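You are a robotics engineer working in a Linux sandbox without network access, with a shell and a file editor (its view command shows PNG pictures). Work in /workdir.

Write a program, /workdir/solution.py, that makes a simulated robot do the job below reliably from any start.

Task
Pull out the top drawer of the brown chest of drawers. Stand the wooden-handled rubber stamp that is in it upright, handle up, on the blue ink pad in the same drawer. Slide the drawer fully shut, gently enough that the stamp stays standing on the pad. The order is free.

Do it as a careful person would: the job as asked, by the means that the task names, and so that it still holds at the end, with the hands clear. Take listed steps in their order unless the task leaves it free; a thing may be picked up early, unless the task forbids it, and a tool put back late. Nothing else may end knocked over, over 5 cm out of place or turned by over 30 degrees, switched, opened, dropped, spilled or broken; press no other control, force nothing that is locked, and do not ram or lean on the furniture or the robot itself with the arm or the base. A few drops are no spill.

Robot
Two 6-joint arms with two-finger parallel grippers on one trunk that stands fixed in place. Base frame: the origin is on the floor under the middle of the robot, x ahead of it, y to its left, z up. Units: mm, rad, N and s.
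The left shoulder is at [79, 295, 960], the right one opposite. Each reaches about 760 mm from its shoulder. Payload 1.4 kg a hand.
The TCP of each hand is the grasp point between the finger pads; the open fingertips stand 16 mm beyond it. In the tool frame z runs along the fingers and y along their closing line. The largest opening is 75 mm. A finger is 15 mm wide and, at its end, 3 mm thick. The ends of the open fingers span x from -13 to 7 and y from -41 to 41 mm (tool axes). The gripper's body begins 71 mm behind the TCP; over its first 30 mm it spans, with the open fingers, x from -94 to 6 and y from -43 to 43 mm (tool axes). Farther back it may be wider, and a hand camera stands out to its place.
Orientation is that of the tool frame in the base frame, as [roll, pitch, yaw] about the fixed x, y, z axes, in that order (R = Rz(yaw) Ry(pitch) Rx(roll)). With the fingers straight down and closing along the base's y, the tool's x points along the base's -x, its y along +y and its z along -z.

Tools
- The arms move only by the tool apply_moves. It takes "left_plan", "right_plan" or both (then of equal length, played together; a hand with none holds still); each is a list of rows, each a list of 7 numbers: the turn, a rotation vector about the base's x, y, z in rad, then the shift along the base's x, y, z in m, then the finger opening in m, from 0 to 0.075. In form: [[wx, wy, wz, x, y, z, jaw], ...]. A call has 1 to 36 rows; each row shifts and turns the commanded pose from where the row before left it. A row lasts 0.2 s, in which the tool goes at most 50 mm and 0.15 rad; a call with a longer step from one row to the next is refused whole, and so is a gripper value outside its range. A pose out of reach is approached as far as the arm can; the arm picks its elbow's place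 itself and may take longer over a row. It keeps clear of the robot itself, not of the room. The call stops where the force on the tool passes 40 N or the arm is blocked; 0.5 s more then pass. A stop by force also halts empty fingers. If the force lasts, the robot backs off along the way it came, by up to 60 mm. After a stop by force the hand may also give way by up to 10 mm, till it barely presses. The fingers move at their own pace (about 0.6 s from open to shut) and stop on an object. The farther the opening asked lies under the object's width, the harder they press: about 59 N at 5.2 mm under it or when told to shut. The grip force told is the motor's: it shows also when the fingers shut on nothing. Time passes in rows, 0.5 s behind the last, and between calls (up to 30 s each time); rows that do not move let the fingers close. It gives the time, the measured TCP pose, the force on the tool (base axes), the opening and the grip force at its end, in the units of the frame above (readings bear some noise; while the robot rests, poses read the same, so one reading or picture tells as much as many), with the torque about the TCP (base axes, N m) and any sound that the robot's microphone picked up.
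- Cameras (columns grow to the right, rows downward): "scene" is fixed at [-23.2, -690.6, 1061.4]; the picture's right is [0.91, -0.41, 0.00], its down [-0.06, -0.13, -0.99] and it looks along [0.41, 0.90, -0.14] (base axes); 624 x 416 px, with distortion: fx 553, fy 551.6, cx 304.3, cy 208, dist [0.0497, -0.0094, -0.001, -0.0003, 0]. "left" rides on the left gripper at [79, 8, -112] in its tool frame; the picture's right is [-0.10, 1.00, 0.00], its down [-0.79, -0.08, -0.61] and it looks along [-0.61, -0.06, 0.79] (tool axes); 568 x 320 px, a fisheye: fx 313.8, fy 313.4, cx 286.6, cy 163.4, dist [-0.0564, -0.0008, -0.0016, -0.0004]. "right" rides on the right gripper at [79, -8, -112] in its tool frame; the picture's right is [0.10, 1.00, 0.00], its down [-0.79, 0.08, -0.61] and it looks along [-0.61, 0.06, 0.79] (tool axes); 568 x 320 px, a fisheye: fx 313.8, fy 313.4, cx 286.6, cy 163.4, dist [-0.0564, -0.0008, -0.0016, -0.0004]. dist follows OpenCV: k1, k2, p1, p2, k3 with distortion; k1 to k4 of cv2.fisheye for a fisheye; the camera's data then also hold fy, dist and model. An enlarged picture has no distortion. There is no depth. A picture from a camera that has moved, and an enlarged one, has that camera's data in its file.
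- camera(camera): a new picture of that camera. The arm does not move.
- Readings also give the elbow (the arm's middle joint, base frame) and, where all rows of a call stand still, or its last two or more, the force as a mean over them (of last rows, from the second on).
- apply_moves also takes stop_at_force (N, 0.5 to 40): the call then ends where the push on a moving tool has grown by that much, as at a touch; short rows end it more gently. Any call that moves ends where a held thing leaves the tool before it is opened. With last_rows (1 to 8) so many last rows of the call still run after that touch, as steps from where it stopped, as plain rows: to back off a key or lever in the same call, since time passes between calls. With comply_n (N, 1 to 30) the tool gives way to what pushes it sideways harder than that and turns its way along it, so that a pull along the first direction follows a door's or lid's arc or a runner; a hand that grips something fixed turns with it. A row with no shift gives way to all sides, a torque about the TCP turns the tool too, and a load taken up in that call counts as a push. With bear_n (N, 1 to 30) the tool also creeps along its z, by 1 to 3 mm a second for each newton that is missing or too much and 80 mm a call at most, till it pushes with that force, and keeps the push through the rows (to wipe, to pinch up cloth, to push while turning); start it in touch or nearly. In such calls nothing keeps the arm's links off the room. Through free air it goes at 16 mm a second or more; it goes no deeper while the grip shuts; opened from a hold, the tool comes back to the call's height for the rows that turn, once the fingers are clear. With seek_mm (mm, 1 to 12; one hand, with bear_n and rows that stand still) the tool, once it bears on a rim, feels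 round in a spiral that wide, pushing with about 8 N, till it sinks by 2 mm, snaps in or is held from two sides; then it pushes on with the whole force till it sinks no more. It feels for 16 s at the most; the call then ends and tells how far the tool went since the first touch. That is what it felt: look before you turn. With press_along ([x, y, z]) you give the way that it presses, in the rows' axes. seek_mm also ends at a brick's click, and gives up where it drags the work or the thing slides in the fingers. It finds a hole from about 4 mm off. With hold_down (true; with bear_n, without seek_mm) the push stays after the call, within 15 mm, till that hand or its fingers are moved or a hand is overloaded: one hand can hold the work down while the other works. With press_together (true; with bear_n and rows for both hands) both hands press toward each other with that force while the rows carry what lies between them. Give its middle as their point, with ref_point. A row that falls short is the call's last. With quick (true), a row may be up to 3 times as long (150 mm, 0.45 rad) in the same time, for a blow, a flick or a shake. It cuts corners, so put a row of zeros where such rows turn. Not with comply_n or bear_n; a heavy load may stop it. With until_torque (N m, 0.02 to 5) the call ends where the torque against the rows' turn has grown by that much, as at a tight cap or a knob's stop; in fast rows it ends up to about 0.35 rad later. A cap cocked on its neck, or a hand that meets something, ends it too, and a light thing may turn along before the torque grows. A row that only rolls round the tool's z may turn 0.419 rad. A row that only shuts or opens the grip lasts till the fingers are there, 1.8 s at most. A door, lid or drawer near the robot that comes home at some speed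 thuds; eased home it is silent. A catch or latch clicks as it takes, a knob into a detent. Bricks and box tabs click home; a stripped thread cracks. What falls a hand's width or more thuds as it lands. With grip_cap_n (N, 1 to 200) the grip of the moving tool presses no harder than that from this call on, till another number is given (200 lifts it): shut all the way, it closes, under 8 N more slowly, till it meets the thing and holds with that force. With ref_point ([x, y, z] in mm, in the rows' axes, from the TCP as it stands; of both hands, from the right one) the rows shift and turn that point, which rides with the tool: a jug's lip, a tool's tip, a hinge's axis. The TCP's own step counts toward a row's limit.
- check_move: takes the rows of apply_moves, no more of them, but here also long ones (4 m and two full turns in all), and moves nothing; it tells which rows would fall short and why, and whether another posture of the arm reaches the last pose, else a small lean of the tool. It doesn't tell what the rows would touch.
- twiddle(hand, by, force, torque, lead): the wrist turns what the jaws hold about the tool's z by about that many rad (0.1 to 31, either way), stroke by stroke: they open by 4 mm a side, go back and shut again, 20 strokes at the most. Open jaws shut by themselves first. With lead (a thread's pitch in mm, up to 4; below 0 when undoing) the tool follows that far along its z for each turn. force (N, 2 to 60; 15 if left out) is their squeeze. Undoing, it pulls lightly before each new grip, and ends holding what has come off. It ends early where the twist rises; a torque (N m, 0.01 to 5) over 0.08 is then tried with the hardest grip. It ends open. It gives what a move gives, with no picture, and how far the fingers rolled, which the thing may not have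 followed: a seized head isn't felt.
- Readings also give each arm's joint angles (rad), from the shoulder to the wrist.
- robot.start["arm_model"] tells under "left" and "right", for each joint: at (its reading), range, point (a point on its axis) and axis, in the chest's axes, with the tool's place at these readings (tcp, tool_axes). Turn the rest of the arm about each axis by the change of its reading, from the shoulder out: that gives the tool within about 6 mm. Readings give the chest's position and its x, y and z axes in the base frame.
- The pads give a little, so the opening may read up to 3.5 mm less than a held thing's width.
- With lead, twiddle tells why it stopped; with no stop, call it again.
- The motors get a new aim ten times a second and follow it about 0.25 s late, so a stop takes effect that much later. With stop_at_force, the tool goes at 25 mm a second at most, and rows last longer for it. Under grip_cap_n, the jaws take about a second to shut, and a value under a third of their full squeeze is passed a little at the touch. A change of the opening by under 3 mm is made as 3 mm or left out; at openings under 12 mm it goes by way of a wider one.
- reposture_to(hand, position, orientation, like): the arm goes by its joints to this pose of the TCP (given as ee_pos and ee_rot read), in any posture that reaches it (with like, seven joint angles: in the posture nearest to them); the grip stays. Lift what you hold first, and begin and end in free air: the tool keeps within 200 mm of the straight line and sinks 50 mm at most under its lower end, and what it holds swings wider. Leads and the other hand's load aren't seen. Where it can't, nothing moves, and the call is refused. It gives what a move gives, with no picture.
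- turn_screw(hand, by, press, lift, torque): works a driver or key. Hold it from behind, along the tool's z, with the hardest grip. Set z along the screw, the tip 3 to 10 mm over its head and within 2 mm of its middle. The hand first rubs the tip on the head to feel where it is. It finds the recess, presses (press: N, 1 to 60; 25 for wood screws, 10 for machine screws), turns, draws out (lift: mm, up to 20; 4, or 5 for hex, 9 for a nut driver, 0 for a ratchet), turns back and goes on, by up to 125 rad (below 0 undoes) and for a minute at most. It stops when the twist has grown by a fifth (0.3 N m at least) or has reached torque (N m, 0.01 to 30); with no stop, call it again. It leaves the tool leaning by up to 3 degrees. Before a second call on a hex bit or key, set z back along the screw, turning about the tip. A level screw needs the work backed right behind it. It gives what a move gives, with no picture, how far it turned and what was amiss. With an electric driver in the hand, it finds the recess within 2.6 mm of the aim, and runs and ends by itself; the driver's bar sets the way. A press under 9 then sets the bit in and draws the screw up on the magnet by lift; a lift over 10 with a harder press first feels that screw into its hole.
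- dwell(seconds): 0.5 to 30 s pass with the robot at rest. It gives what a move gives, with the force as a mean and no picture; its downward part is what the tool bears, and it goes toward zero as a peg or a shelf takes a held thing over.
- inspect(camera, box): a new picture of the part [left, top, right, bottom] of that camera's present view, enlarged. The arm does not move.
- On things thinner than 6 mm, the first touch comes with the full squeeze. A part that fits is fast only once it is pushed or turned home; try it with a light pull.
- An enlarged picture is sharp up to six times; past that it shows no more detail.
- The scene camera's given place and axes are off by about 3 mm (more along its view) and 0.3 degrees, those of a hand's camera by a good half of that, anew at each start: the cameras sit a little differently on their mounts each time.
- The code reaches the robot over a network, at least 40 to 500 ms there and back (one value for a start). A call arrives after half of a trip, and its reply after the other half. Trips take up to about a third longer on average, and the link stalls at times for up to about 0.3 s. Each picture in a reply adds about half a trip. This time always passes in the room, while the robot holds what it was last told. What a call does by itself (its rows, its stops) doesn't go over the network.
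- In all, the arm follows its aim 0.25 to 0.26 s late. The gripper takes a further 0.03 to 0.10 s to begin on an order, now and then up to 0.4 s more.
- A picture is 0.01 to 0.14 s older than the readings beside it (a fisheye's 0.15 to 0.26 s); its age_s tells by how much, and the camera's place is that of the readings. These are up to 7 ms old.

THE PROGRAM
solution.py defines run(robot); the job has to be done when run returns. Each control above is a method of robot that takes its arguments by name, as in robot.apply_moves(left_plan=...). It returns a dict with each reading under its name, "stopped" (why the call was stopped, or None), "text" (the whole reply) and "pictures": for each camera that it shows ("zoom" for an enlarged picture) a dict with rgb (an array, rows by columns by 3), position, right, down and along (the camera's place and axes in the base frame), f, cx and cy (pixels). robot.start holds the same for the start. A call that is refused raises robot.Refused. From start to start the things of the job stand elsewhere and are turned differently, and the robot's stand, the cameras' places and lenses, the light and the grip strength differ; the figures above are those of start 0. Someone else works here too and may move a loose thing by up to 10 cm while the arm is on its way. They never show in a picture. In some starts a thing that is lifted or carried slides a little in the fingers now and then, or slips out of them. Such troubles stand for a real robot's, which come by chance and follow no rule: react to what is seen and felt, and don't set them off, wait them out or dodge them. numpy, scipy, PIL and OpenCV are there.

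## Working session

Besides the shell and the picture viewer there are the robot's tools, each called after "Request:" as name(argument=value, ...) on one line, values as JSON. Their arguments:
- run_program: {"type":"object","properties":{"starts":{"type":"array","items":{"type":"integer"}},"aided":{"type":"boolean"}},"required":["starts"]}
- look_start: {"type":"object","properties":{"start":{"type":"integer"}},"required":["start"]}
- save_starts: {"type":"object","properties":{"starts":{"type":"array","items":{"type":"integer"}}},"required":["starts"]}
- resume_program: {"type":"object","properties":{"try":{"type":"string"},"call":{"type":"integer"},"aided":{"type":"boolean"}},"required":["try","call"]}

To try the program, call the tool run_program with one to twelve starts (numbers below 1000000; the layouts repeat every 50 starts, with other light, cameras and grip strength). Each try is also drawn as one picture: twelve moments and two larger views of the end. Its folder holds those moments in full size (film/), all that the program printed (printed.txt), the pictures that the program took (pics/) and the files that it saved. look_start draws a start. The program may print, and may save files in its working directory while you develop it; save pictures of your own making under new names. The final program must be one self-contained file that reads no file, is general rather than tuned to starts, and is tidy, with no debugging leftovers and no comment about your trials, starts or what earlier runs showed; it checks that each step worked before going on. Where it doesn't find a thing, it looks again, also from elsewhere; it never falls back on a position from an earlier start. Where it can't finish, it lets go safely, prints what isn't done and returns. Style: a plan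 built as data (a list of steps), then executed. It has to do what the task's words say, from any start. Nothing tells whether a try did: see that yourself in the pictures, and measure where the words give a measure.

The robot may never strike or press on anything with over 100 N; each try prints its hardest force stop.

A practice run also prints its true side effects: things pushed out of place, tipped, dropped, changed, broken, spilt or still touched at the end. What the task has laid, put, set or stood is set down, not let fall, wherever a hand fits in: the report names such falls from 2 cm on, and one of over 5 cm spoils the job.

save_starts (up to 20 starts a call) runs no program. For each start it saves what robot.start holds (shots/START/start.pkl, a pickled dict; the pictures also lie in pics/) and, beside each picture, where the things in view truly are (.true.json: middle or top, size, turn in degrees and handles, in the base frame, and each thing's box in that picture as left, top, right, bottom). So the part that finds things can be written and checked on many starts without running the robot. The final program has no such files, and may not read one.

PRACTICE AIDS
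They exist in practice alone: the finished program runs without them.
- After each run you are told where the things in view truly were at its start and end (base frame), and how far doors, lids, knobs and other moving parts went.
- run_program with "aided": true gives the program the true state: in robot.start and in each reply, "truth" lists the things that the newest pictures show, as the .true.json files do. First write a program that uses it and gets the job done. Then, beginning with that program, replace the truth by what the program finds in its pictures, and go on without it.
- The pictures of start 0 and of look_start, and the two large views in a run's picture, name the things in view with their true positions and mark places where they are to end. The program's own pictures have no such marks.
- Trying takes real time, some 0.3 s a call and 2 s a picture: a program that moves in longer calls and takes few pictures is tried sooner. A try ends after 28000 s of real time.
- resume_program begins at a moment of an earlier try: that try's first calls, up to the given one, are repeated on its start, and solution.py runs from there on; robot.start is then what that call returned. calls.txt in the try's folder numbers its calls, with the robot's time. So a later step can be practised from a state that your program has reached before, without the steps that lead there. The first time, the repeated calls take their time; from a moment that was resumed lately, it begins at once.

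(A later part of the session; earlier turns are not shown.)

View /workdir/pics/hands.png

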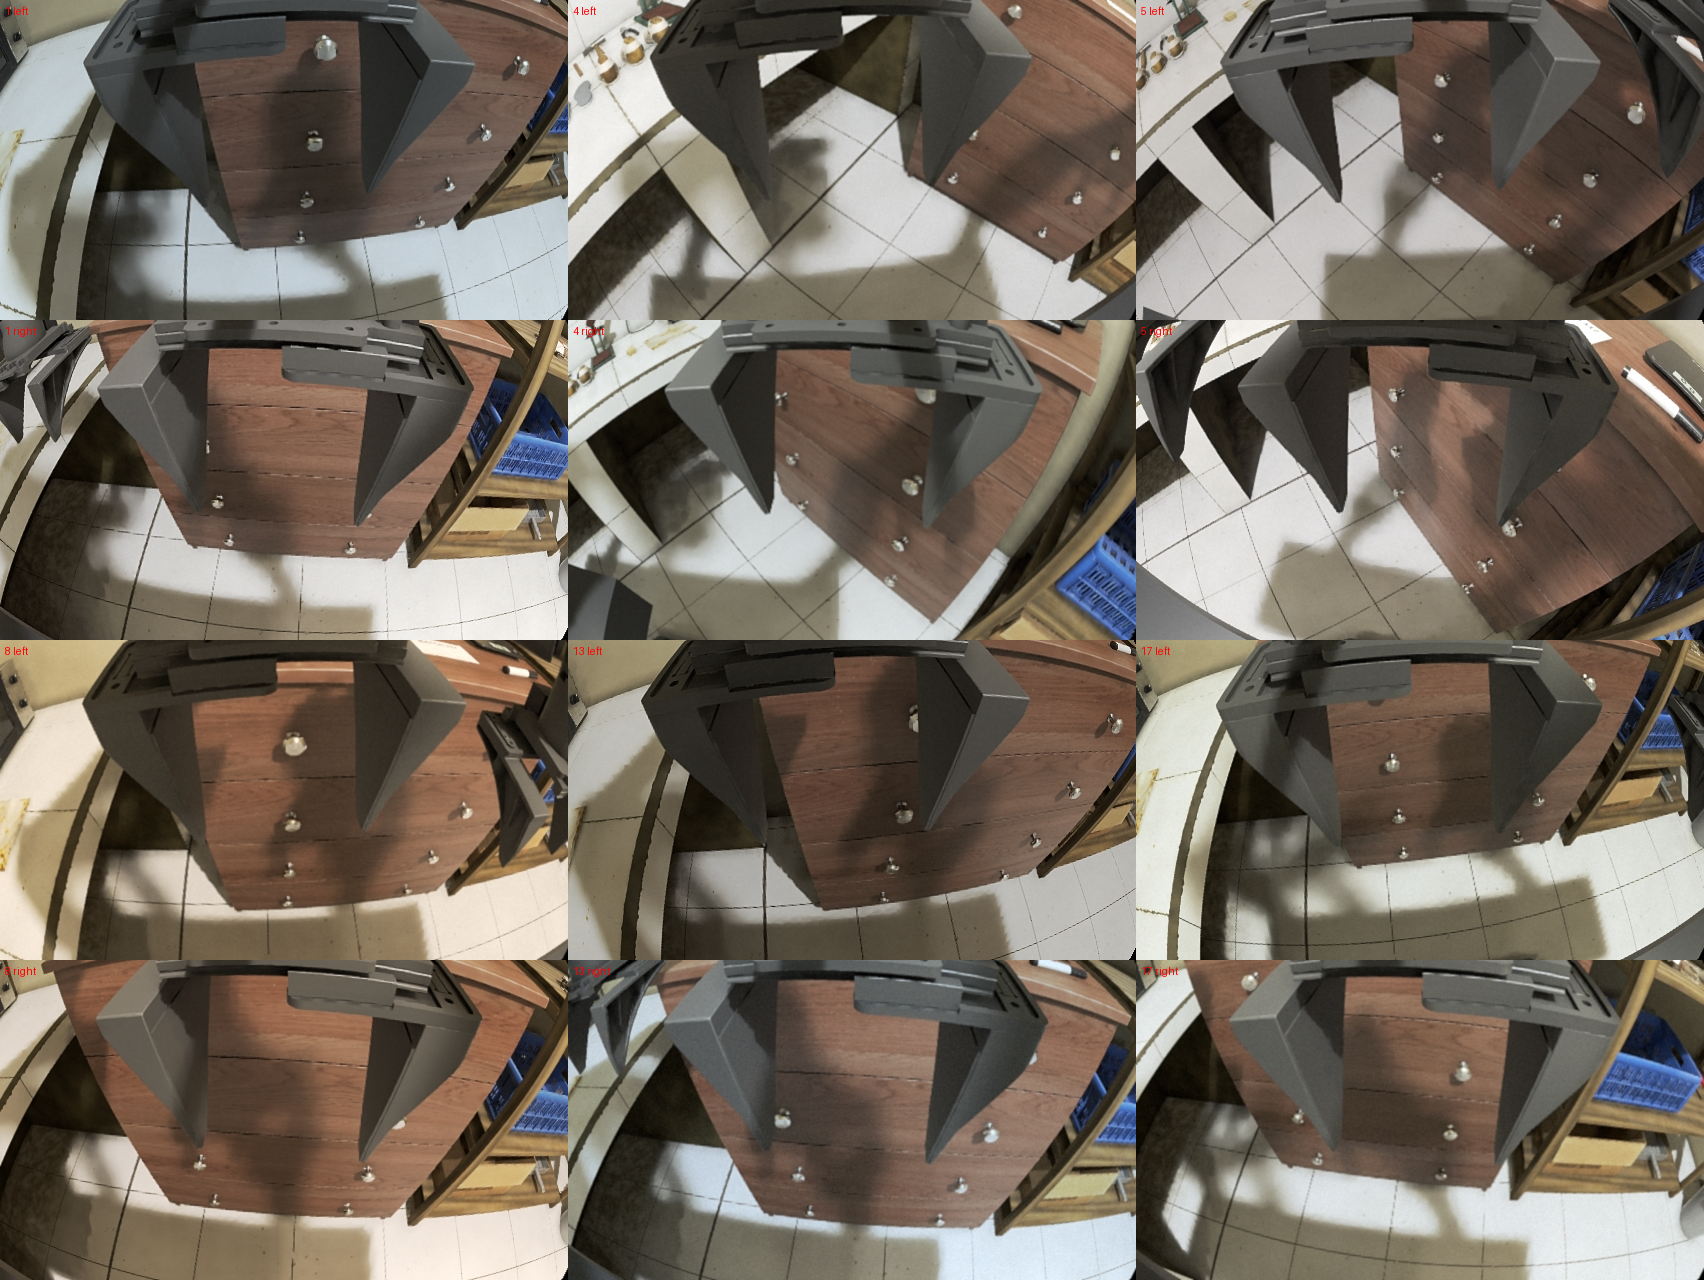

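```bash
mkdir -p /workdir/dev; cd /workdir; cat > dev/kin.py <<'E'
import numpy as np, pickle
from scipy.spatial.transform import Rotation as Rot
from scipy.optimize import least_squares
class Kin:
    def __init__(s, start, hand):
        m=start['arm_model'][hand]
        s.idx=[i for i in range(7) if np.linalg.norm(m['axis'][i])>0.5]
        s.at=np.array(m['at'])[s.idx]; s.rng=np.array(m['range'])[s.idx]
        o=np.array(start['chest position']); A=np.array(start['chest axes']).T
        s.pt=np.array(m['point'])[s.idx]@A.T+o
        ax=np.array(m['axis'])[s.idx]@A.T; s.ax=ax/np.linalg.norm(ax,axis=1)[:,None]
        s.tcp=A@np.array(m['tcp'])+o; s.R=Rot.from_matrix(A@np.array(m['tool_axes']).T).as_matrix()
    def fk(s,q,full=False):
        R=np.eye(3); t=np.zeros(3); P=[];A=[]
        for p,a,d in zip(s.pt,s.ax,np.array(q)-s.at):
            P.append(R@p+t); A.append(R@a)
            r=Rot.from_rotvec(a*d).as_matrix()
            t=t+R@(p-r@p); R=R@r
        if full: return R@s.tcp+t,R@s.R,np.array(P),np.array(A)
        return R@s.tcp+t,R@s.R
    def ik(s,p,R,q0=None,it=60):
        q=np.array(s.at if q0 is None else q0,float)
        for _ in range(it):
            pp,RR,P,A=s.fk(q,True)
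            e=np.r_[(p-pp)/200,Rot.from_matrix(R@RR.T).as_rotvec()]
            if np.linalg.norm(e)<1e-4: break
            J=np.vstack([np.cross(A,pp-P).T/200,A.T])
            dq=np.linalg.solve(J.T@J+1e-3*np.eye(6),J.T@e)
            dq*=min(1,0.4/np.abs(dq).max())
            q=np.clip(q+dq,s.rng[:,0],s.rng[:,1])
        return q,np.linalg.norm(e)*200
DOWN=np.diag([-1.,1,-1])
def ori(yaw,tilt,roll=0):
    # tilt: fingers lean forward from straight down
    return Rot.from_euler('z',yaw,degrees=True).as_matrix()@Rot.from_euler('y',-tilt,degrees=True).as_matrix()@DOWN@Rot.from_euler('z',roll,degrees=True).as_matrix()
E
cat > dev/t1.py <<'E'
from kin import *
np.set_printoptions(precision=2,suppress=True,linewidth=150)
s=pickle.load(open('../shots/0/start.pkl','rb'))
K={h:Kin(s,h) for h in ['left','right']}
k=K['left']
print(k.fk([0,0,np.pi/2,0,np.pi/2,0],True))
for name,knob,yaw in [('a',[585,201,831],0),('b',[535,101,831],0),('c',[535,201,831],0),('d',[635,301,831],0),('e',[585,-201,831],0),('f',[448,-238,831],-45),('g',[733,47,831],-45),('h',[448,-733,831],-45),('i',[733,-448,831],-45)]:
  for h in K:
    for tilt in [45,55,65,80]:
        out=[];q=None
        d=np.array([np.cos(np.radians(yaw)),np.sin(np.radians(yaw)),0])
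        for pull in [-0,50,100,150,200,250,300,340]:
            q,e=K[h].ik(np.array(knob)-pull*d,ori(yaw,tilt),q)
            m=np.min(np.r_[q-K[h].rng[:,0],K[h].rng[:,1]-q])
            out.append(f'{m:.2f}' if e<1 else ' -- ')
        print(name,knob,h,tilt,out)
E
cd dev; python3 t1.py
```

```text
(array([ 565.4 ,  299.95, 1240.03]), array([[ 0.,  0.,  1.],
       [-0.,  1., -0.],
       [-1., -0.,  0.]]), array([[  60.06,  300.09,  919.1 ],
       [  80.04,  300.04,  960.  ],
       [  80.08,  300.04, 1224.  ],
       [ 325.07,  299.99, 1284.07],
       [ 399.14,  300.01, 1323.53],
       [ 434.38,  300.04, 1283.99]]), array([[ 0.,  0., -1.],
       [ 0.,  1.,  0.],
       [ 0.,  1.,  0.],
       [ 0.,  1., -0.],
       [-0., -0.,  1.],
       [-1.,  0., -0.]]))
a [585, 201, 831] left 45 ['1.35', '1.10', '0.87', '0.66', '0.48', '0.31', '0.18', '0.10']
a [585, 201, 831] left 55 ['1.15', '0.92', '0.70', '0.50', '0.32', '0.16', '0.03', ' -- ']
a [585, 201, 831] left 65 ['0.85', '0.74', '0.57', '0.37', '0.19', '0.02', ' -- ', ' -- ']
a [585, 201, 831] left 80 ['0.32', '0.18', '0.03', ' -- ', ' -- ', ' -- ', ' -- ', ' -- ']
a [585, 201, 831] right 45 [' -- ', ' -- ', ' -- ', ' -- ', '0.43', '0.63', '0.61', '0.56']
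a [585, 201, 831] right 55 [' -- ', ' -- ', ' -- ', ' -- ', ' -- ', ' -- ', ' -- ', ' -- ']
a [585, 201, 831] right 65 [' -- ', ' -- ', ' -- ', ' -- ', ' -- ', ' -- ', ' -- ', ' -- ']
a [585, 201, 831] right 80 [' -- ', ' -- ', ' -- ', ' -- ', ' -- ', ' -- ', ' -- ', ' -- ']
b [535, 101, 831] left 45 ['1.21', '1.07', '0.88', '0.72', '0.58', '0.48', '0.43', '0.43']
b [535, 101, 831] left 55 ['1.11', '0.91', '0.73', '0.57', '0.45', '0.38', '0.36', '0.40']
b [535, 101, 831] left 65 ['0.89', '0.77', '0.60', '0.45', '0.34', '0.28', '0.30', '0.40']
b [535, 101, 831] left 80 ['0.34', '0.23', '0.13', '0.05', '0.04', '0.17', '0.16', ' -- ']
b [535, 101, 831] right 45 ['0.67', '0.97', '0.92', '0.88', '0.84', '0.80', '0.77', '0.66']
b [535, 101, 831] right 55 ['0.88', '0.84', '0.78', '0.73', '0.68', '0.63', '0.59', '0.58']
b [535, 101, 831] right 65 ['0.78', '0.72', '0.65', '0.58', '0.51', '0.45', '0.41', '0.40']
b [535, 101, 831] right 80 ['0.66', '0.58', '0.49', '0.40', '0.30', '0.21', '0.15', '0.15']
c [535, 201, 831] left 45 ['1.10', '0.87', '0.66', '0.48', '0.31', '0.18', '0.09', '0.08']
c [535, 201, 831] left 55 ['0.92', '0.70', '0.50', '0.32', '0.16', '0.03', ' -- ', '0.03']
c [535, 201, 831] left 65 ['0.74', '0.57', '0.37', '0.19', '0.02', ' -- ', ' -- ', '0.03']
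c [535, 201, 831] left 80 ['0.18', '0.03', ' -- ', ' -- ', ' -- ', ' -- ', ' -- ', ' -- ']
c [535, 201, 831] right 45 [' -- ', ' -- ', ' -- ', ' -- ', ' -- ', ' -- ', ' -- ', ' -- ']
c [535, 201, 831] right 55 [' -- ', ' -- ', ' -- ', ' -- ', ' -- ', ' -- ', ' -- ', ' -- ']
c [535, 201, 831] right 65 [' -- ', ' -- ', ' -- ', ' -- ', ' -- ', ' -- ', ' -- ', ' -- ']
c [535, 201, 831] right 80 ['0.56', '0.49', '0.41', '0.33', '0.26', '0.19', '0.14', '0.14']
d [635, 301, 831] left 45 ['1.26', '1.29', '1.03', '0.80', '0.59', '0.39', '0.21', '0.08']
d [635, 301, 831] left 55 ['1.28', '1.09', '0.85', '0.63', '0.42', '0.22', '0.04', ' -- ']
d [635, 301, 831] left 65 ['0.93', '0.81', '0.69', '0.49', '0.29', '0.09', ' -- ', ' -- ']
d [635, 301, 831] left 80 ['0.43', '0.28', '0.12', ' -- ', ' -- ', ' -- ', ' -- ', ' -- ']
d [635, 301, 831] right 45 [' -- ', ' -- ', ' -- ', ' -- ', ' -- ', ' -- ', ' -- ', ' -- ']
d [635, 301, 831] right 55 [' -- ', ' -- ', ' -- ', ' -- ', ' -- ', ' -- ', ' -- ', ' -- ']
d [635, 301, 831] right 65 [' -- ', ' -- ', ' -- ', ' -- ', ' -- ', ' -- ', ' -- ', ' -- ']
d [635, 301, 831] right 80 [' -- ', ' -- ', ' -- ', ' -- ', ' -- ', ' -- ', ' -- ', ' -- ']
e [585, -201, 831] left 45 [' -- ', ' -- ', ' -- ', ' -- ', '0.42', '0.63', '0.61', '0.56']
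e [585, -201, 831] left 55 [' -- ', ' -- ', ' -- ', '0.53', '0.68', '0.64', '0.61', '0.59']
e [585, -201, 831] left 65 [' -- ', ' -- ', '0.59', '0.58', '0.53', '0.48', '0.44', '0.41']
e [585, -201, 831] left 80 [' -- ', ' -- ', ' -- ', ' -- ', ' -- ', ' -- ', ' -- ', ' -- ']
e [585, -201, 831] right 45 ['1.35', '1.10', '0.87', '0.66', '0.48', '0.31', '0.18', '0.10']
e [585, -201, 831] right 55 ['1.15', '0.92', '0.70', '0.50', '0.32', '0.16', '0.03', ' -- ']
e [585, -201, 831] right 65 ['0.85', '0.74', '0.57', '0.37', '0.19', '0.02', ' -- ', ' -- ']
e [585, -201, 831] right 80 ['0.32', '0.18', '0.03', ' -- ', ' -- ', ' -- ', ' -- ', ' -- ']
f [448, -238, 831] left 45 ['0.48', '1.09', '1.29', '1.26', '1.01', '0.79', '0.60', '0.45']
f [448, -238, 831] left 55 ['0.97', '1.18', '1.27', '1.06', '0.84', '0.63', '0.44', '0.30']
f [448, -238, 831] left 65 ['1.03', '1.06', '0.93', '0.81', '0.70', '0.50', '0.31', '0.17']
f [448, -238, 831] left 80 ['0.73', '0.57', '0.42', '0.27', '0.13', ' -- ', ' -- ', ' -- ']
f [448, -238, 831] right 45 ['0.84', '0.79', '0.68', '0.46', '0.25', '0.05', ' -- ', ' -- ']
f [448, -238, 831] right 55 ['0.66', '0.61', '0.58', '0.32', '0.07', ' -- ', ' -- ', ' -- ']
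f [448, -238, 831] right 65 ['0.49', '0.43', '0.40', '0.12', ' -- ', ' -- ', ' -- ', ' -- ']
f [448, -238, 831] right 80 ['0.25', '0.16', '0.06', ' -- ', ' -- ', ' -- ', ' -- ', ' -- ']
g [733, 47, 831] left 45 [' -- ', ' -- ', ' -- ', ' -- ', ' -- ', ' -- ', ' -- ', ' -- ']
g [733, 47, 831] left 55 [' -- ', '0.69', '1.06', '1.02', '0.97', '0.91', '0.85', '0.79']
g [733, 47, 831] left 65 ['0.24', '0.92', '0.99', '0.94', '0.88', '0.81', '0.72', '0.65']
g [733, 47, 831] left 80 ['0.72', '0.88', '0.73', '0.61', '0.52', '0.45', '0.41', '0.42']
g [733, 47, 831] right 45 [' -- ', ' -- ', ' -- ', ' -- ', ' -- ', ' -- ', ' -- ', ' -- ']
g [733, 47, 831] right 55 [' -- ', ' -- ', ' -- ', ' -- ', ' -- ', ' -- ', ' -- ', ' -- ']
g [733, 47, 831] right 65 [' -- ', ' -- ', ' -- ', ' -- ', ' -- ', ' -- ', ' -- ', ' -- ']
g [733, 47, 831] right 80 [' -- ', ' -- ', ' -- ', ' -- ', ' -- ', ' -- ', ' -- ', ' -- ']
h [448, -733, 831] left 45 [' -- ', ' -- ', ' -- ', ' -- ', ' -- ', ' -- ', ' -- ', ' -- ']
h [448, -733, 831] left 55 [' -- ', ' -- ', ' -- ', ' -- ', ' -- ', ' -- ', ' -- ', ' -- ']
h [448, -733, 831] left 65 [' -- ', ' -- ', ' -- ', ' -- ', ' -- ', ' -- ', ' -- ', ' -- ']
h [448, -733, 831] left 80 [' -- ', ' -- ', ' -- ', ' -- ', ' -- ', ' -- ', ' -- ', ' -- ']
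h [448, -733, 831] right 45 ['1.23', '1.33', '1.06', '0.83', '0.62', '0.42', '0.24', '0.11']
h [448, -733, 831] right 55 ['1.29', '1.13', '0.88', '0.66', '0.45', '0.25', '0.07', ' -- ']
h [448, -733, 831] right 65 ['0.95', '0.82', '0.71', '0.52', '0.32', '0.12', ' -- ', ' -- ']
h [448, -733, 831] right 80 ['0.45', '0.30', '0.15', ' -- ', ' -- ', ' -- ', ' -- ', ' -- ']
i [733, -448, 831] left 45 [' -- ', ' -- ', ' -- ', ' -- ', ' -- ', ' -- ', ' -- ', '0.40']
i [733, -448, 831] left 55 [' -- ', ' -- ', ' -- ', ' -- ', ' -- ', ' -- ', ' -- ', '0.96']
i [733, -448, 831] left 65 [' -- ', ' -- ', ' -- ', ' -- ', ' -- ', ' -- ', '0.84', '1.02']
i [733, -448, 831] left 80 [' -- ', ' -- ', ' -- ', ' -- ', ' -- ', '0.52', '0.85', '0.73']
i [733, -448, 831] right 45 [' -- ', ' -- ', '0.91', '0.99', '0.95', '0.90', '0.86', '0.82']
i [733, -448, 831] right 55 [' -- ', ' -- ', ' -- ', ' -- ', ' -- ', ' -- ', ' -- ', ' -- ']
i [733, -448, 831] right 65 ['0.72', '0.87', '0.81', '0.75', '0.68', '0.61', '0.54', '0.48']
i [733, -448, 831] right 80 ['0.80', '0.77', '0.70', '0.62', '0.53', '0.44', '0.33', '0.25']
```

```bash
cd /workdir; cat > dev/base.py <<'E'
import numpy as np, pickle, cv2
from scipy.spatial.transform import Rotation as Rot
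np.set_printoptions(precision=2,suppress=True,linewidth=150)
DOWN=np.diag([-1.,1,-1])
def ori(yaw,tilt,roll=0):
    return Rot.from_euler('z',yaw,degrees=True).as_matrix()@Rot.from_euler('y',-tilt,degrees=True).as_matrix()@DOWN@Rot.from_euler('z',roll,degrees=True).as_matrix()
class Ctl:
    def __init__(s,robot):
        s.r=robot; s.last=robot.start; s.log=[]
        s.cmd={h:s.pose(h) for h in ('left','right')}
        s.jaw={h:min(75,s.last[h+'_grip_width']+.1) for h in s.cmd}
    def pose(s,h):
        return np.array(s.last[h+'_ee_pos'],float),Rot.from_euler('xyz',s.last[h+'_ee_rot']).as_matrix()
    def keep(s,r,tag):
        s.log.append((tag,r))
        if 'left_ee_pos' in r: s.last=r
        return r
    def go(s,h,p=None,R=None,jaw=None,step=35,tag='',hold=0,**kw):
        p0,R0=s.cmd[h]
        p=p0 if p is None else np.array(p,float); R=R0 if R is None else R
        if jaw is not None: s.jaw[h]=jaw
        w=Rot.from_matrix(R@R0.T).as_rotvec()
        n=int(max(1,np.ceil(np.linalg.norm(p-p0)/step),np.ceil(np.linalg.norm(w)/0.12)))
        rows=[[*(w/n),*((p-p0)/n/1000),s.jaw[h]/1000]]*n+[[0,0,0,0,0,0,s.jaw[h]/1000]]*hold
        for i in range(0,len(rows),36):
            r=s.keep(s.r.apply_moves(**{h+'_plan':[[float(x) for x in a] for a in rows[i:i+36]]},**kw),tag)
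            if r['stopped']: break
        s.cmd[h]=(p,R)
        m,M=s.pose(h)
        print(tag,h,'t',r['clock'],'cmd',p,'err',m-p,'rot',np.degrees(Rot.from_matrix(M@R.T).as_rotvec()),'F',r[h+'_force'],'w',r[h+'_grip_width'],r[h+'_grasp_force'],'stop',r['stopped'],list(r.get('pictures',{})))
        if r['stopped']: s.cmd[h]=(m,M)
        return r
    def cam(s,c,tag=''):
        return s.keep(s.r.camera(camera=c),tag)
    def save(s):
        pickle.dump(s.log,open('log.pkl','wb'))
E
cat > dev/e1.py <<'E'
def run(robot):
    c=Ctl(robot)
    try:
        tr={t['name']:t for t in robot.start['truth']}
        k=np.array(tr['top chest drawer']['handles'][0])
        R=ori(0,55)
        r=c.go('right',[300,-330,1100],ori(30,0),tag='park')
        print(r['text']); print(r.keys())
        r=c.go('left',k+[-150,0,60],R,tag='pre')
        r=c.go('left',k+[-70,0,10],R,tag='pre2')
        c.cam('left'); c.cam('scene')
        r=c.go('left',k+[-2,0,4],R,tag='at',step=15)
        c.cam('left'); c.cam('scene')
        c.keep(robot.inspect(camera='scene',box=[340,190,460,290]),'zoom')
        r=c.go('left',jaw=0,hold=3,tag='grip')
        c.cam('left')
        for d in [20,60,120,180,240]:
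            r=c.go('left',k+[-2-d,0,4],R,tag='pull',step=8)
        print(r['text'])
        c.cam('scene')
        r=c.go('right',[380,-100,1050],ori(0,0),tag='look')
        r=c.cam('right'); print(r.get('truth'))
        r=c.go('right',[440,-100,1050],ori(0,-25),tag='look')
        r=c.cam('right'); print(r.get('truth'))
    finally: c.save()
E
cat dev/base.py dev/e1.py > solution.py
```

```text
(no output)
```

Request:
run_program(starts=[0], aided=true)

```text
start 0: the program ran to its end; ended at 25 s after 21 calls; force stops 0; side effects: chest drawer4 is still touched; picture: runs/004_start0/film.png
truly, at the start (base frame, mm): top chest drawer middle [755.0, 0.0, 810.0], slid to 0.0 (shut 0.0, open 343.0); heel strap middle [650.0, 190.0, 1015.0], turned to 0.0 degrees (shut 0.0, open 150.0); heel strap middle [650.0, 280.0, 1015.0], turned to 0.0 degrees (shut 0.0, open 150.0); left finished sandal middle [701.0, 191.0, 991.0], turned 0.0 degrees; right finished sandal middle [701.0, 279.0, 991.0], turned 0.0 degrees
truly, at the end (base frame, mm): top chest drawer middle [531.0, 0.0, 810.0], slid to 224.2 (shut 0.0, open 343.0); ink pad middle [574.0, 28.0, 777.0], turned -155.0 degrees; heel strap middle [650.0, 190.0, 1015.0], turned to 0.0 degrees (shut 0.0, open 150.0); heel strap middle [650.0, 280.0, 1015.0], turned to 0.0 degrees (shut 0.0, open 150.0); left finished sandal middle [701.0, 191.0, 991.0], turned 0.0 degrees; tape measure middle [504.0, -281.0, 803.0], turned -70.0 degrees; right finished sandal middle [701.0, 279.0, 991.0], turned 0.0 degrees; index card middle [720.0, -80.0, 951.0], turned -90.0 degrees; marker pen middle [680.0, -270.0, 959.0], turned -80.0 degrees
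truly, parts that move: top chest drawer slides from 0 (shut) to 343 (open) mm: 0 at the start, 0 to 224.2 on the way, 224.2 at the end; heel strap turns from 0 (shut) to 150 (open) degrees: 0 at the start, 0 to 0 on the way, 0 at the end; heel strap turns from 0 (shut) to 150 (open) degrees: 0 at the start, 0 to 0 on the way, 0 at the end; second chest drawer slides from 0 (shut) to 343 (open) mm: 0 at the start, 0 to 0 on the way, 0 at the end
66.0, 259.0, 1016.0]], 'moves': 'turns', 'axis': [0.0, 0.0, -1.0], 'pivot': [670.0, 304.0, 1009.0], 'now': 0.0, 'shut_open': [0.0, 150.0]}, {'name': 'left finished sandal', 'centre': [701.0, 191.0, 991.0], 'size': [153.0, 73.0, 82.0], 'yaw': 0.0, 'tilt': 0, 'foot_top_z': [950.0, 1032.0]}, {'name': 'tape measure', 'centre': [504.0, -281.0, 803.0], 'size': [72.0, 32.0, 67.0], 'yaw': -70.0, 'tilt': 1, 'foot_top_z': [769.0, 836.0]}, {'name': 'right finished sandal', 'centre': [701.0, 279.0, 991.0], 'size': [153.0, 73.0, 82.0], 'yaw': 0.0, 'tilt': 0, 'foot_top_z': [950.0, 1032.0]}, {'name': 'index card', 'centre': [720.0, -80.0, 951.0], 'size': [127.0, 76.0, 2.0], 'yaw': -90.0, 'tilt': 0, 'foot_top_z': [950.0, 952.0]}, {'name': 'marker pen', 'centre': [680.0, -270.0, 959.0], 'size': [135.0, 20.0, 18.0], 'yaw': -80.0, 'tilt': 0, 'foot_top_z': [950.0, 968.0]}]
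look right t 24.2 cmd [ 440. -100. 1050.] err [-129.5   58.   -41.6] rot [ -0.31 -25.69  -3.57] F [0.2, -0.7, -0.1] w 74.9 0.0 stop None []
[{'name': 'top chest drawer', 'centre': [531.0, 0.0, 810.0], 'handles': [[361.0, 201.0, 831.0], [361.0, -201.0, 831.0]], 'moves': 'slides', 'axis': [-1.0, 0.0, 0.0], 'now': 224.2, 'shut_open': [0.0, 343.0]}, {'name': 'ink pad', 'centre': [574.0, 28.0, 777.0], 'size': [110.0, 144.0, 16.0], 'yaw': -155.0, 'tilt': 0, 'foot_top_z': [769.0, 785.0]}, {'name': 'heel strap', 'centre': [650.0, 190.0, 1015.0], 'handles': [[666.0, 210.0, 1016.0]], 'moves': 'turns', 'axis': [0.0, 0.0, 1.0], 'pivot': [670.0, 165.0, 1009.0], 'now': 0.0, 'shut_open': [0.0, 150.0]}, {'name': 'heel strap', 'centre': [650.0, 280.0, 1015.0], 'handles': [[666.0, 259.0, 1016.0]], 'moves': 'turns', 'axis': [0.0, 0.0, -1.0], 'pivot': [670.0, 304.0, 1009.0], 'now': 0.0, 'shut_open': [0.0, 150.0]}, {'name': 'left finished sandal', 'centre': [701.0, 191.0, 991.0], 'size': [153.0, 73.0, 82.0], 'yaw': 0.0, 'tilt': 0, 'foot_top_z': [950.0, 1032.0]}, {'name': 'tape measure', 'centre': [504.0, -281.0, 803.0], 'size': [72.0, 32.0, 67.0], 'yaw': -70.0, 'tilt': 1, 'foot_top_z': [769.0, 836.0]}, {'name': 'right finished sandal', 'centre': [701.0, 279.0, 991.0], 'size': [153.0, 73.0, 82.0], 'yaw': 0.0, 'tilt': 0, 'foot_top_z': [950.0, 1032.0]}, {'name': 'index card', 'centre': [720.0, -80.0, 951.0], 'size': [127.0, 76.0, 2.0], 'yaw': -90.0, 'tilt': 0, 'foot_top_z': [950.0, 952.0]}, {'name': 'marker pen', 'centre': [680.0, -270.0, 959.0], 'size': [135.0, 20.0, 18.0], 'yaw': -80.0, 'tilt': 0, 'foot_top_z': [950.0, 968.0]}]
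```

```bash
cd /workdir/runs/004_start0; ls . pics film; cut -c1-330 printed.txt; cat calls.txt | cut -c1-200
```

```text
.:
calls.txt
film
film.png
log.pkl
pics
printed.txt
solution.py

film:
00_0s.png
01_5s.png
02_5s.png
03_6s.png
04_8s.png
05_8s.png
06_14s.png
07_14s.png
08_21s.png
09_21s.png
10_21s.png
11_25s.png

pics:
000_left.json
000_left.png
000_right.json
000_right.png
000_scene.json
000_scene.png
005_left.json
005_left.png
006_scene.json
006_scene.png
008_left.json
008_left.png
009_scene.json
009_scene.png
010_zoom.json
010_zoom.png
012_left.json
012_left.png
020_scene.json
020_scene.png
022_right.json
022_right.png
024_right.json
024_right.png
park right t 1.2 cmd [ 300. -330. 1100.] err [-19.7 196.4 -69.2] rot [  0.05  -0.41 -21.31] F [3.0, 3.0, 2.2] w 74.9 0.1 stop None []
clock: 1.2
left_ee_pos: [324.5, 226.6, 948.9]
left_ee_rot: [3.128, 0.0, -3.14]
left_force: [-0.2, 0.2, -0.2]
left_torque: [0.01, 0.0, -0.03]
left_grip_width: 74.9
left_grasp_force: 0.2
left_joint angles: [0.239, 0.18, 0.0, 1.752, 1.213, 1.583, 0.241]
left_elbow: [125.1, 284.2, 1220.0]
right_ee_pos: [280.3, -133.6, 1030.8]
right_ee_rot: [-3.14, 0.007, -2.99]
right_force: [3.0, 3.0, 2.2]
right_torque: [0.01, -0.07, -0.08]
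right_grip_width: 74.9
right_grasp_force: 0.1
right_joint angles: [0.583, 0.18, 0.0, 1.426, 1.531, 1.574, 0.431]
right_elbow: [116.0, -263.1, 1220.0]
right hand out of reach, approached as far as the arm can: row 3 (row 3: joint 4 at its end (1 is at the shoulder); short by 12.0 mm and 0.017 rad)
right joints allow a turn about the tool's z of: [1.571, -2.618]
chest position: [0.0, 0.1, 960.0]
chest axes: [[1.0, 0.0, 0.0], [0.0, 1.0, 0.0], [0.0, 0.0, 1.0]]
dict_keys(['stopped', 'text', 'clock', 'left_ee_pos', 'left_ee_rot', 'left_force', 'left_torque', 'left_grip_width', 'left_grasp_force', 'left_joint angles', 'left_elbow', 'right_ee_pos', 'right_ee_rot', 'right_force', 'right_torque', 'right_grip_width', 'right_grasp_force', 'right_joint angles', 'right_elbow', 'right hand out o
pre left t 4.0 cmd [435. 201. 891.] err [ 1.5 -0.7  3.1] rot [-0.64 -0.3   0.09] F [-0.1, 1.4, 1.4] w 74.9 0.1 stop None []
pre2 left t 5.3 cmd [515. 201. 841.] err [-3.6  0.  -0.2] rot [0.12 0.34 0.49] F [-5.7, 1.3, 2.4] w 74.9 0.1 stop None []
at left t 7.7 cmd [583. 201. 835.] err [-0.2 -1.9  4.7] rot [-0.18 -0.58  0.34] F [-6.3, 0.1, 1.5] w 74.9 0.0 stop None []
grip left t 10.6 cmd [583. 201. 835.] err [ 0.  -1.4  4.6] rot [-0.18 -0.58  0.06] F [-3.0, -0.1, 1.4] w 33.8 58.9 stop None []
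pull left t 12.3 cmd [563. 201. 835.] err [18.2 -2.9  4.5] rot [-0.8  -3.74 -0.21] F [15.4, -3.9, -0.4] w 33.6 58.5 stop None []
pull left t 14.0 cmd [523. 201. 835.] err [21.2 -3.2  4.8] rot [-1.14 -4.2  -0.28] F [17.8, -3.8, -6.1] w 33.6 59.4 stop None []
pull left t 16.3 cmd [463. 201. 835.] err [19.6 -2.8  5. ] rot [-1.11 -3.34 -0.23] F [19.5, -2.4, -7.4] w 33.6 59.2 stop None []
pull left t 18.7 cmd [403. 201. 835.] err [16.7 -2.6  5. ] rot [-1.01 -2.48 -0.14] F [18.2, -1.6, -7.0] w 33.6 59.5 stop None []
pull left t 21.1 cmd [343. 201. 835.] err [13.7 -2.3  5.1] rot [-0.77 -1.9   0.01] F [18.1, -1.8, -7.2] w 33.6 58.8 stop None []
clock: 21.1
left_ee_pos: [356.7, 198.7, 840.1]
left_ee_rot: [-3.117, 0.993, -3.121]
left_force: [18.1, -1.8, -7.2]
left_torque: [0.06, 0.03, -0.29]
left_grip_width: 33.6
left_grasp_force: 58.8
left_joint angles: [0.503, -0.035, 0.0, 2.845, -0.6, 1.981, 0.302]
left_elbow: [69.0, 294.9, 1224.2]
right_ee_pos: [280.3, -133.6, 1030.8]
right_ee_rot: [-3.14, 0.007, -2.99]
right_force: [2.6, 2.0, 0.8]
right_torque: [0.01, 0.0, -0.01]
right_grip_width: 74.9
right_grasp_force: 0.2
right_joint angles: [0.583, 0.18, 0.0, 1.426, 1.531, 1.574, 0.431]
right_elbow: [116.0, -263.1, 1220.0]
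left joints allow a turn about the tool's z of: [2.443, -1.396]
chest position: [0.4, 0.1, 960.0]
chest axes: [[1.0, 0.0, -0.0005], [0.0, 1.0, -0.0001], [0.0005, 0.0001, 1.0]]
look right t 23.0 cmd [ 380. -100. 1050.] err [-69.9  57.5 -39.7] rot [ 0.75 -1.   -3.52] F [-3.4, -4.9, -3.9] w 74.9 0.1 stop None []
[{'name': 'top chest drawer', 'centre': [531.0, 0.0, 810.0], 'handles': [[361.0, 201.0, 831.0], [361.0, -201.0, 831.0]], 'moves': 'slides', 'axis': [-1.0, 0.0, 0.0], 'now': 224.2, 'shut_open': [0.0, 343.0]}, {'name': 'ink pad', 'centre': [574.0, 28.0, 777.0], 'size': [110.0, 144.0, 16.0], 'yaw': -155.0, 'tilt': 0, 'foot_top_z': 
look right t 24.2 cmd [ 440. -100. 1050.] err [-129.5   58.   -41.6] rot [ -0.31 -25.69  -3.57] F [0.2, -0.7, -0.1] w 74.9 0.0 stop None []
[{'name': 'top chest drawer', 'centre': [531.0, 0.0, 810.0], 'handles': [[361.0, 201.0, 831.0], [361.0, -201.0, 831.0]], 'moves': 'slides', 'axis': [-1.0, 0.0, 0.0], 'now': 224.2, 'shut_open': [0.0, 343.0]}, {'name': 'ink pad', 'centre': [574.0, 28.0, 777.0], 'size': [110.0, 144.0, 16.0], 'yaw': -155.0, 'tilt': 0, 'foot_top_z': 
1 1.2 s apply_moves
2 4.0 s apply_moves
3 5.3 s apply_moves
4 5.5 s camera
5 5.9 s camera
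6 7.7 s apply_moves
7 7.9 s camera
8 8.2 s camera
9 8.6 s inspect
10 10.6 s apply_moves
11 10.8 s camera
12 12.3 s apply_moves
13 14.0 s apply_moves
14 16.3 s apply_moves
15 18.7 s apply_moves
16 21.1 s apply_moves
17 21.3 s camera
18 23.0 s apply_moves
19 23.2 s camera
20 24.2 s apply_moves
21 24.4 s camera
```

View /workdir/runs/004_start0/film.png

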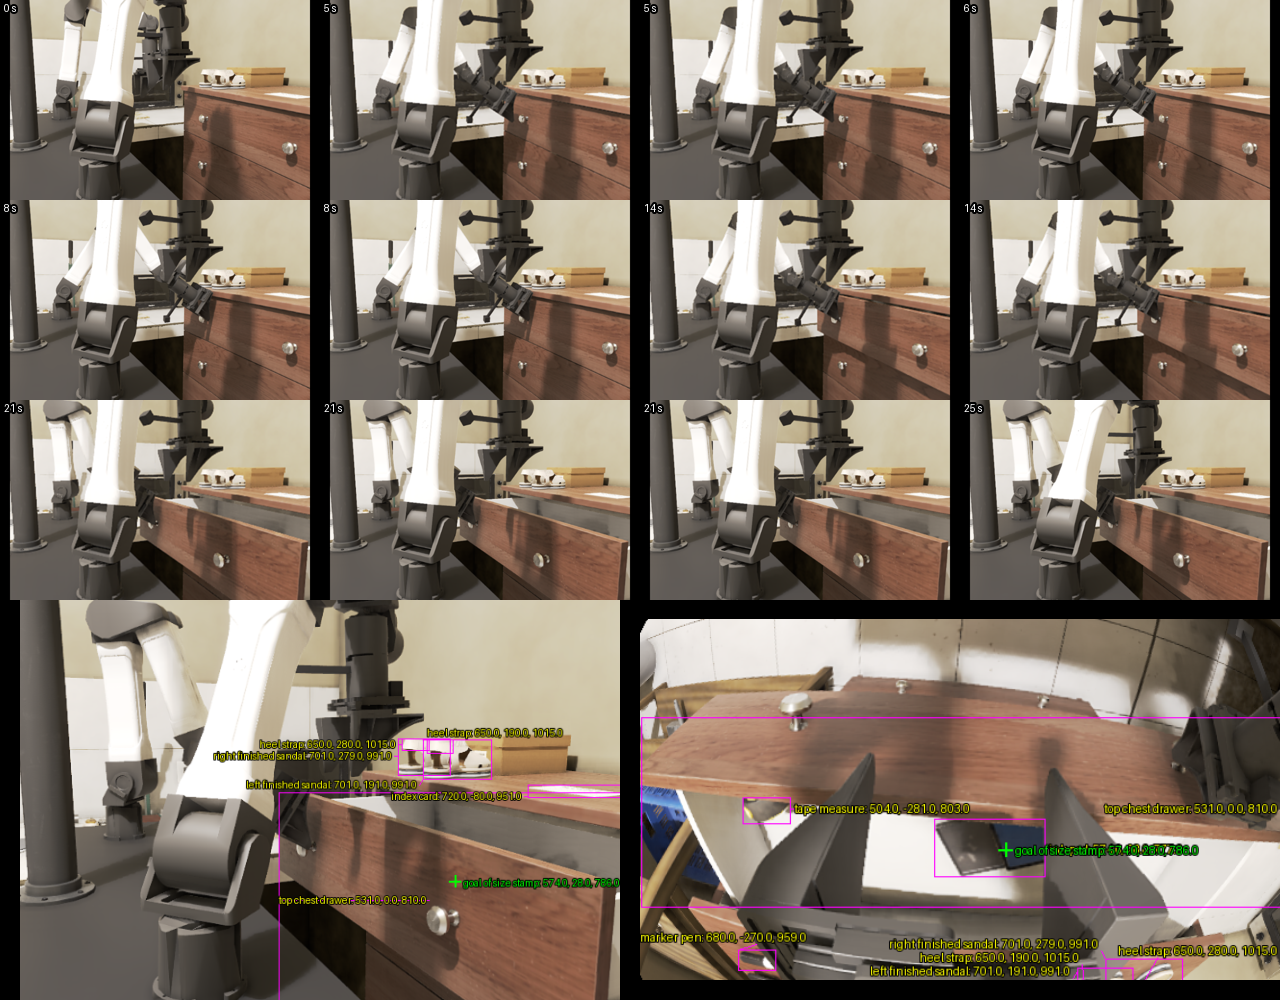

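```bash
cd /workdir; cat > dev/mont.py <<'E'
import sys
from PIL import Image, ImageDraw
out=sys.argv[1]; nc=int(sys.argv[2]); fs=sys.argv[3:]
ims=[]
for f in fs:
    im=Image.open(f).convert('RGB')
    if im.size==(568,320): im=im.rotate(180)
    ImageDraw.Draw(im).text((5,5),'/'.join(f.split('/')[-3::2]),fill='red'); ims.append(im)
w=max(i.size[0] for i in ims); h=max(i.size[1] for i in ims)
W=Image.new('RGB',(w*nc,h*((len(ims)+nc-1)//nc)))
for j,im in enumerate(ims): W.paste(im,((j%nc)*w,(j//nc)*h))
W.save(out)
E
P=runs/004_start0/pics; python3 dev/mont.py pics/m.png 2 $P/005_left.png $P/008_left.png $P/012_left.png $P/010_zoom.png; cat $P/010_zoom.json
```

```text
{"position": [-23.2, -690.6, 1061.4], "right": [0.9114, -0.4116, 0.0], "down": [-0.059, -0.1307, -0.9897], "along": [0.4073, 0.902, -0.1434], "f": 2285.2, "cx": -82.3, "cy": 74.4, "age_s": 0.095}
```

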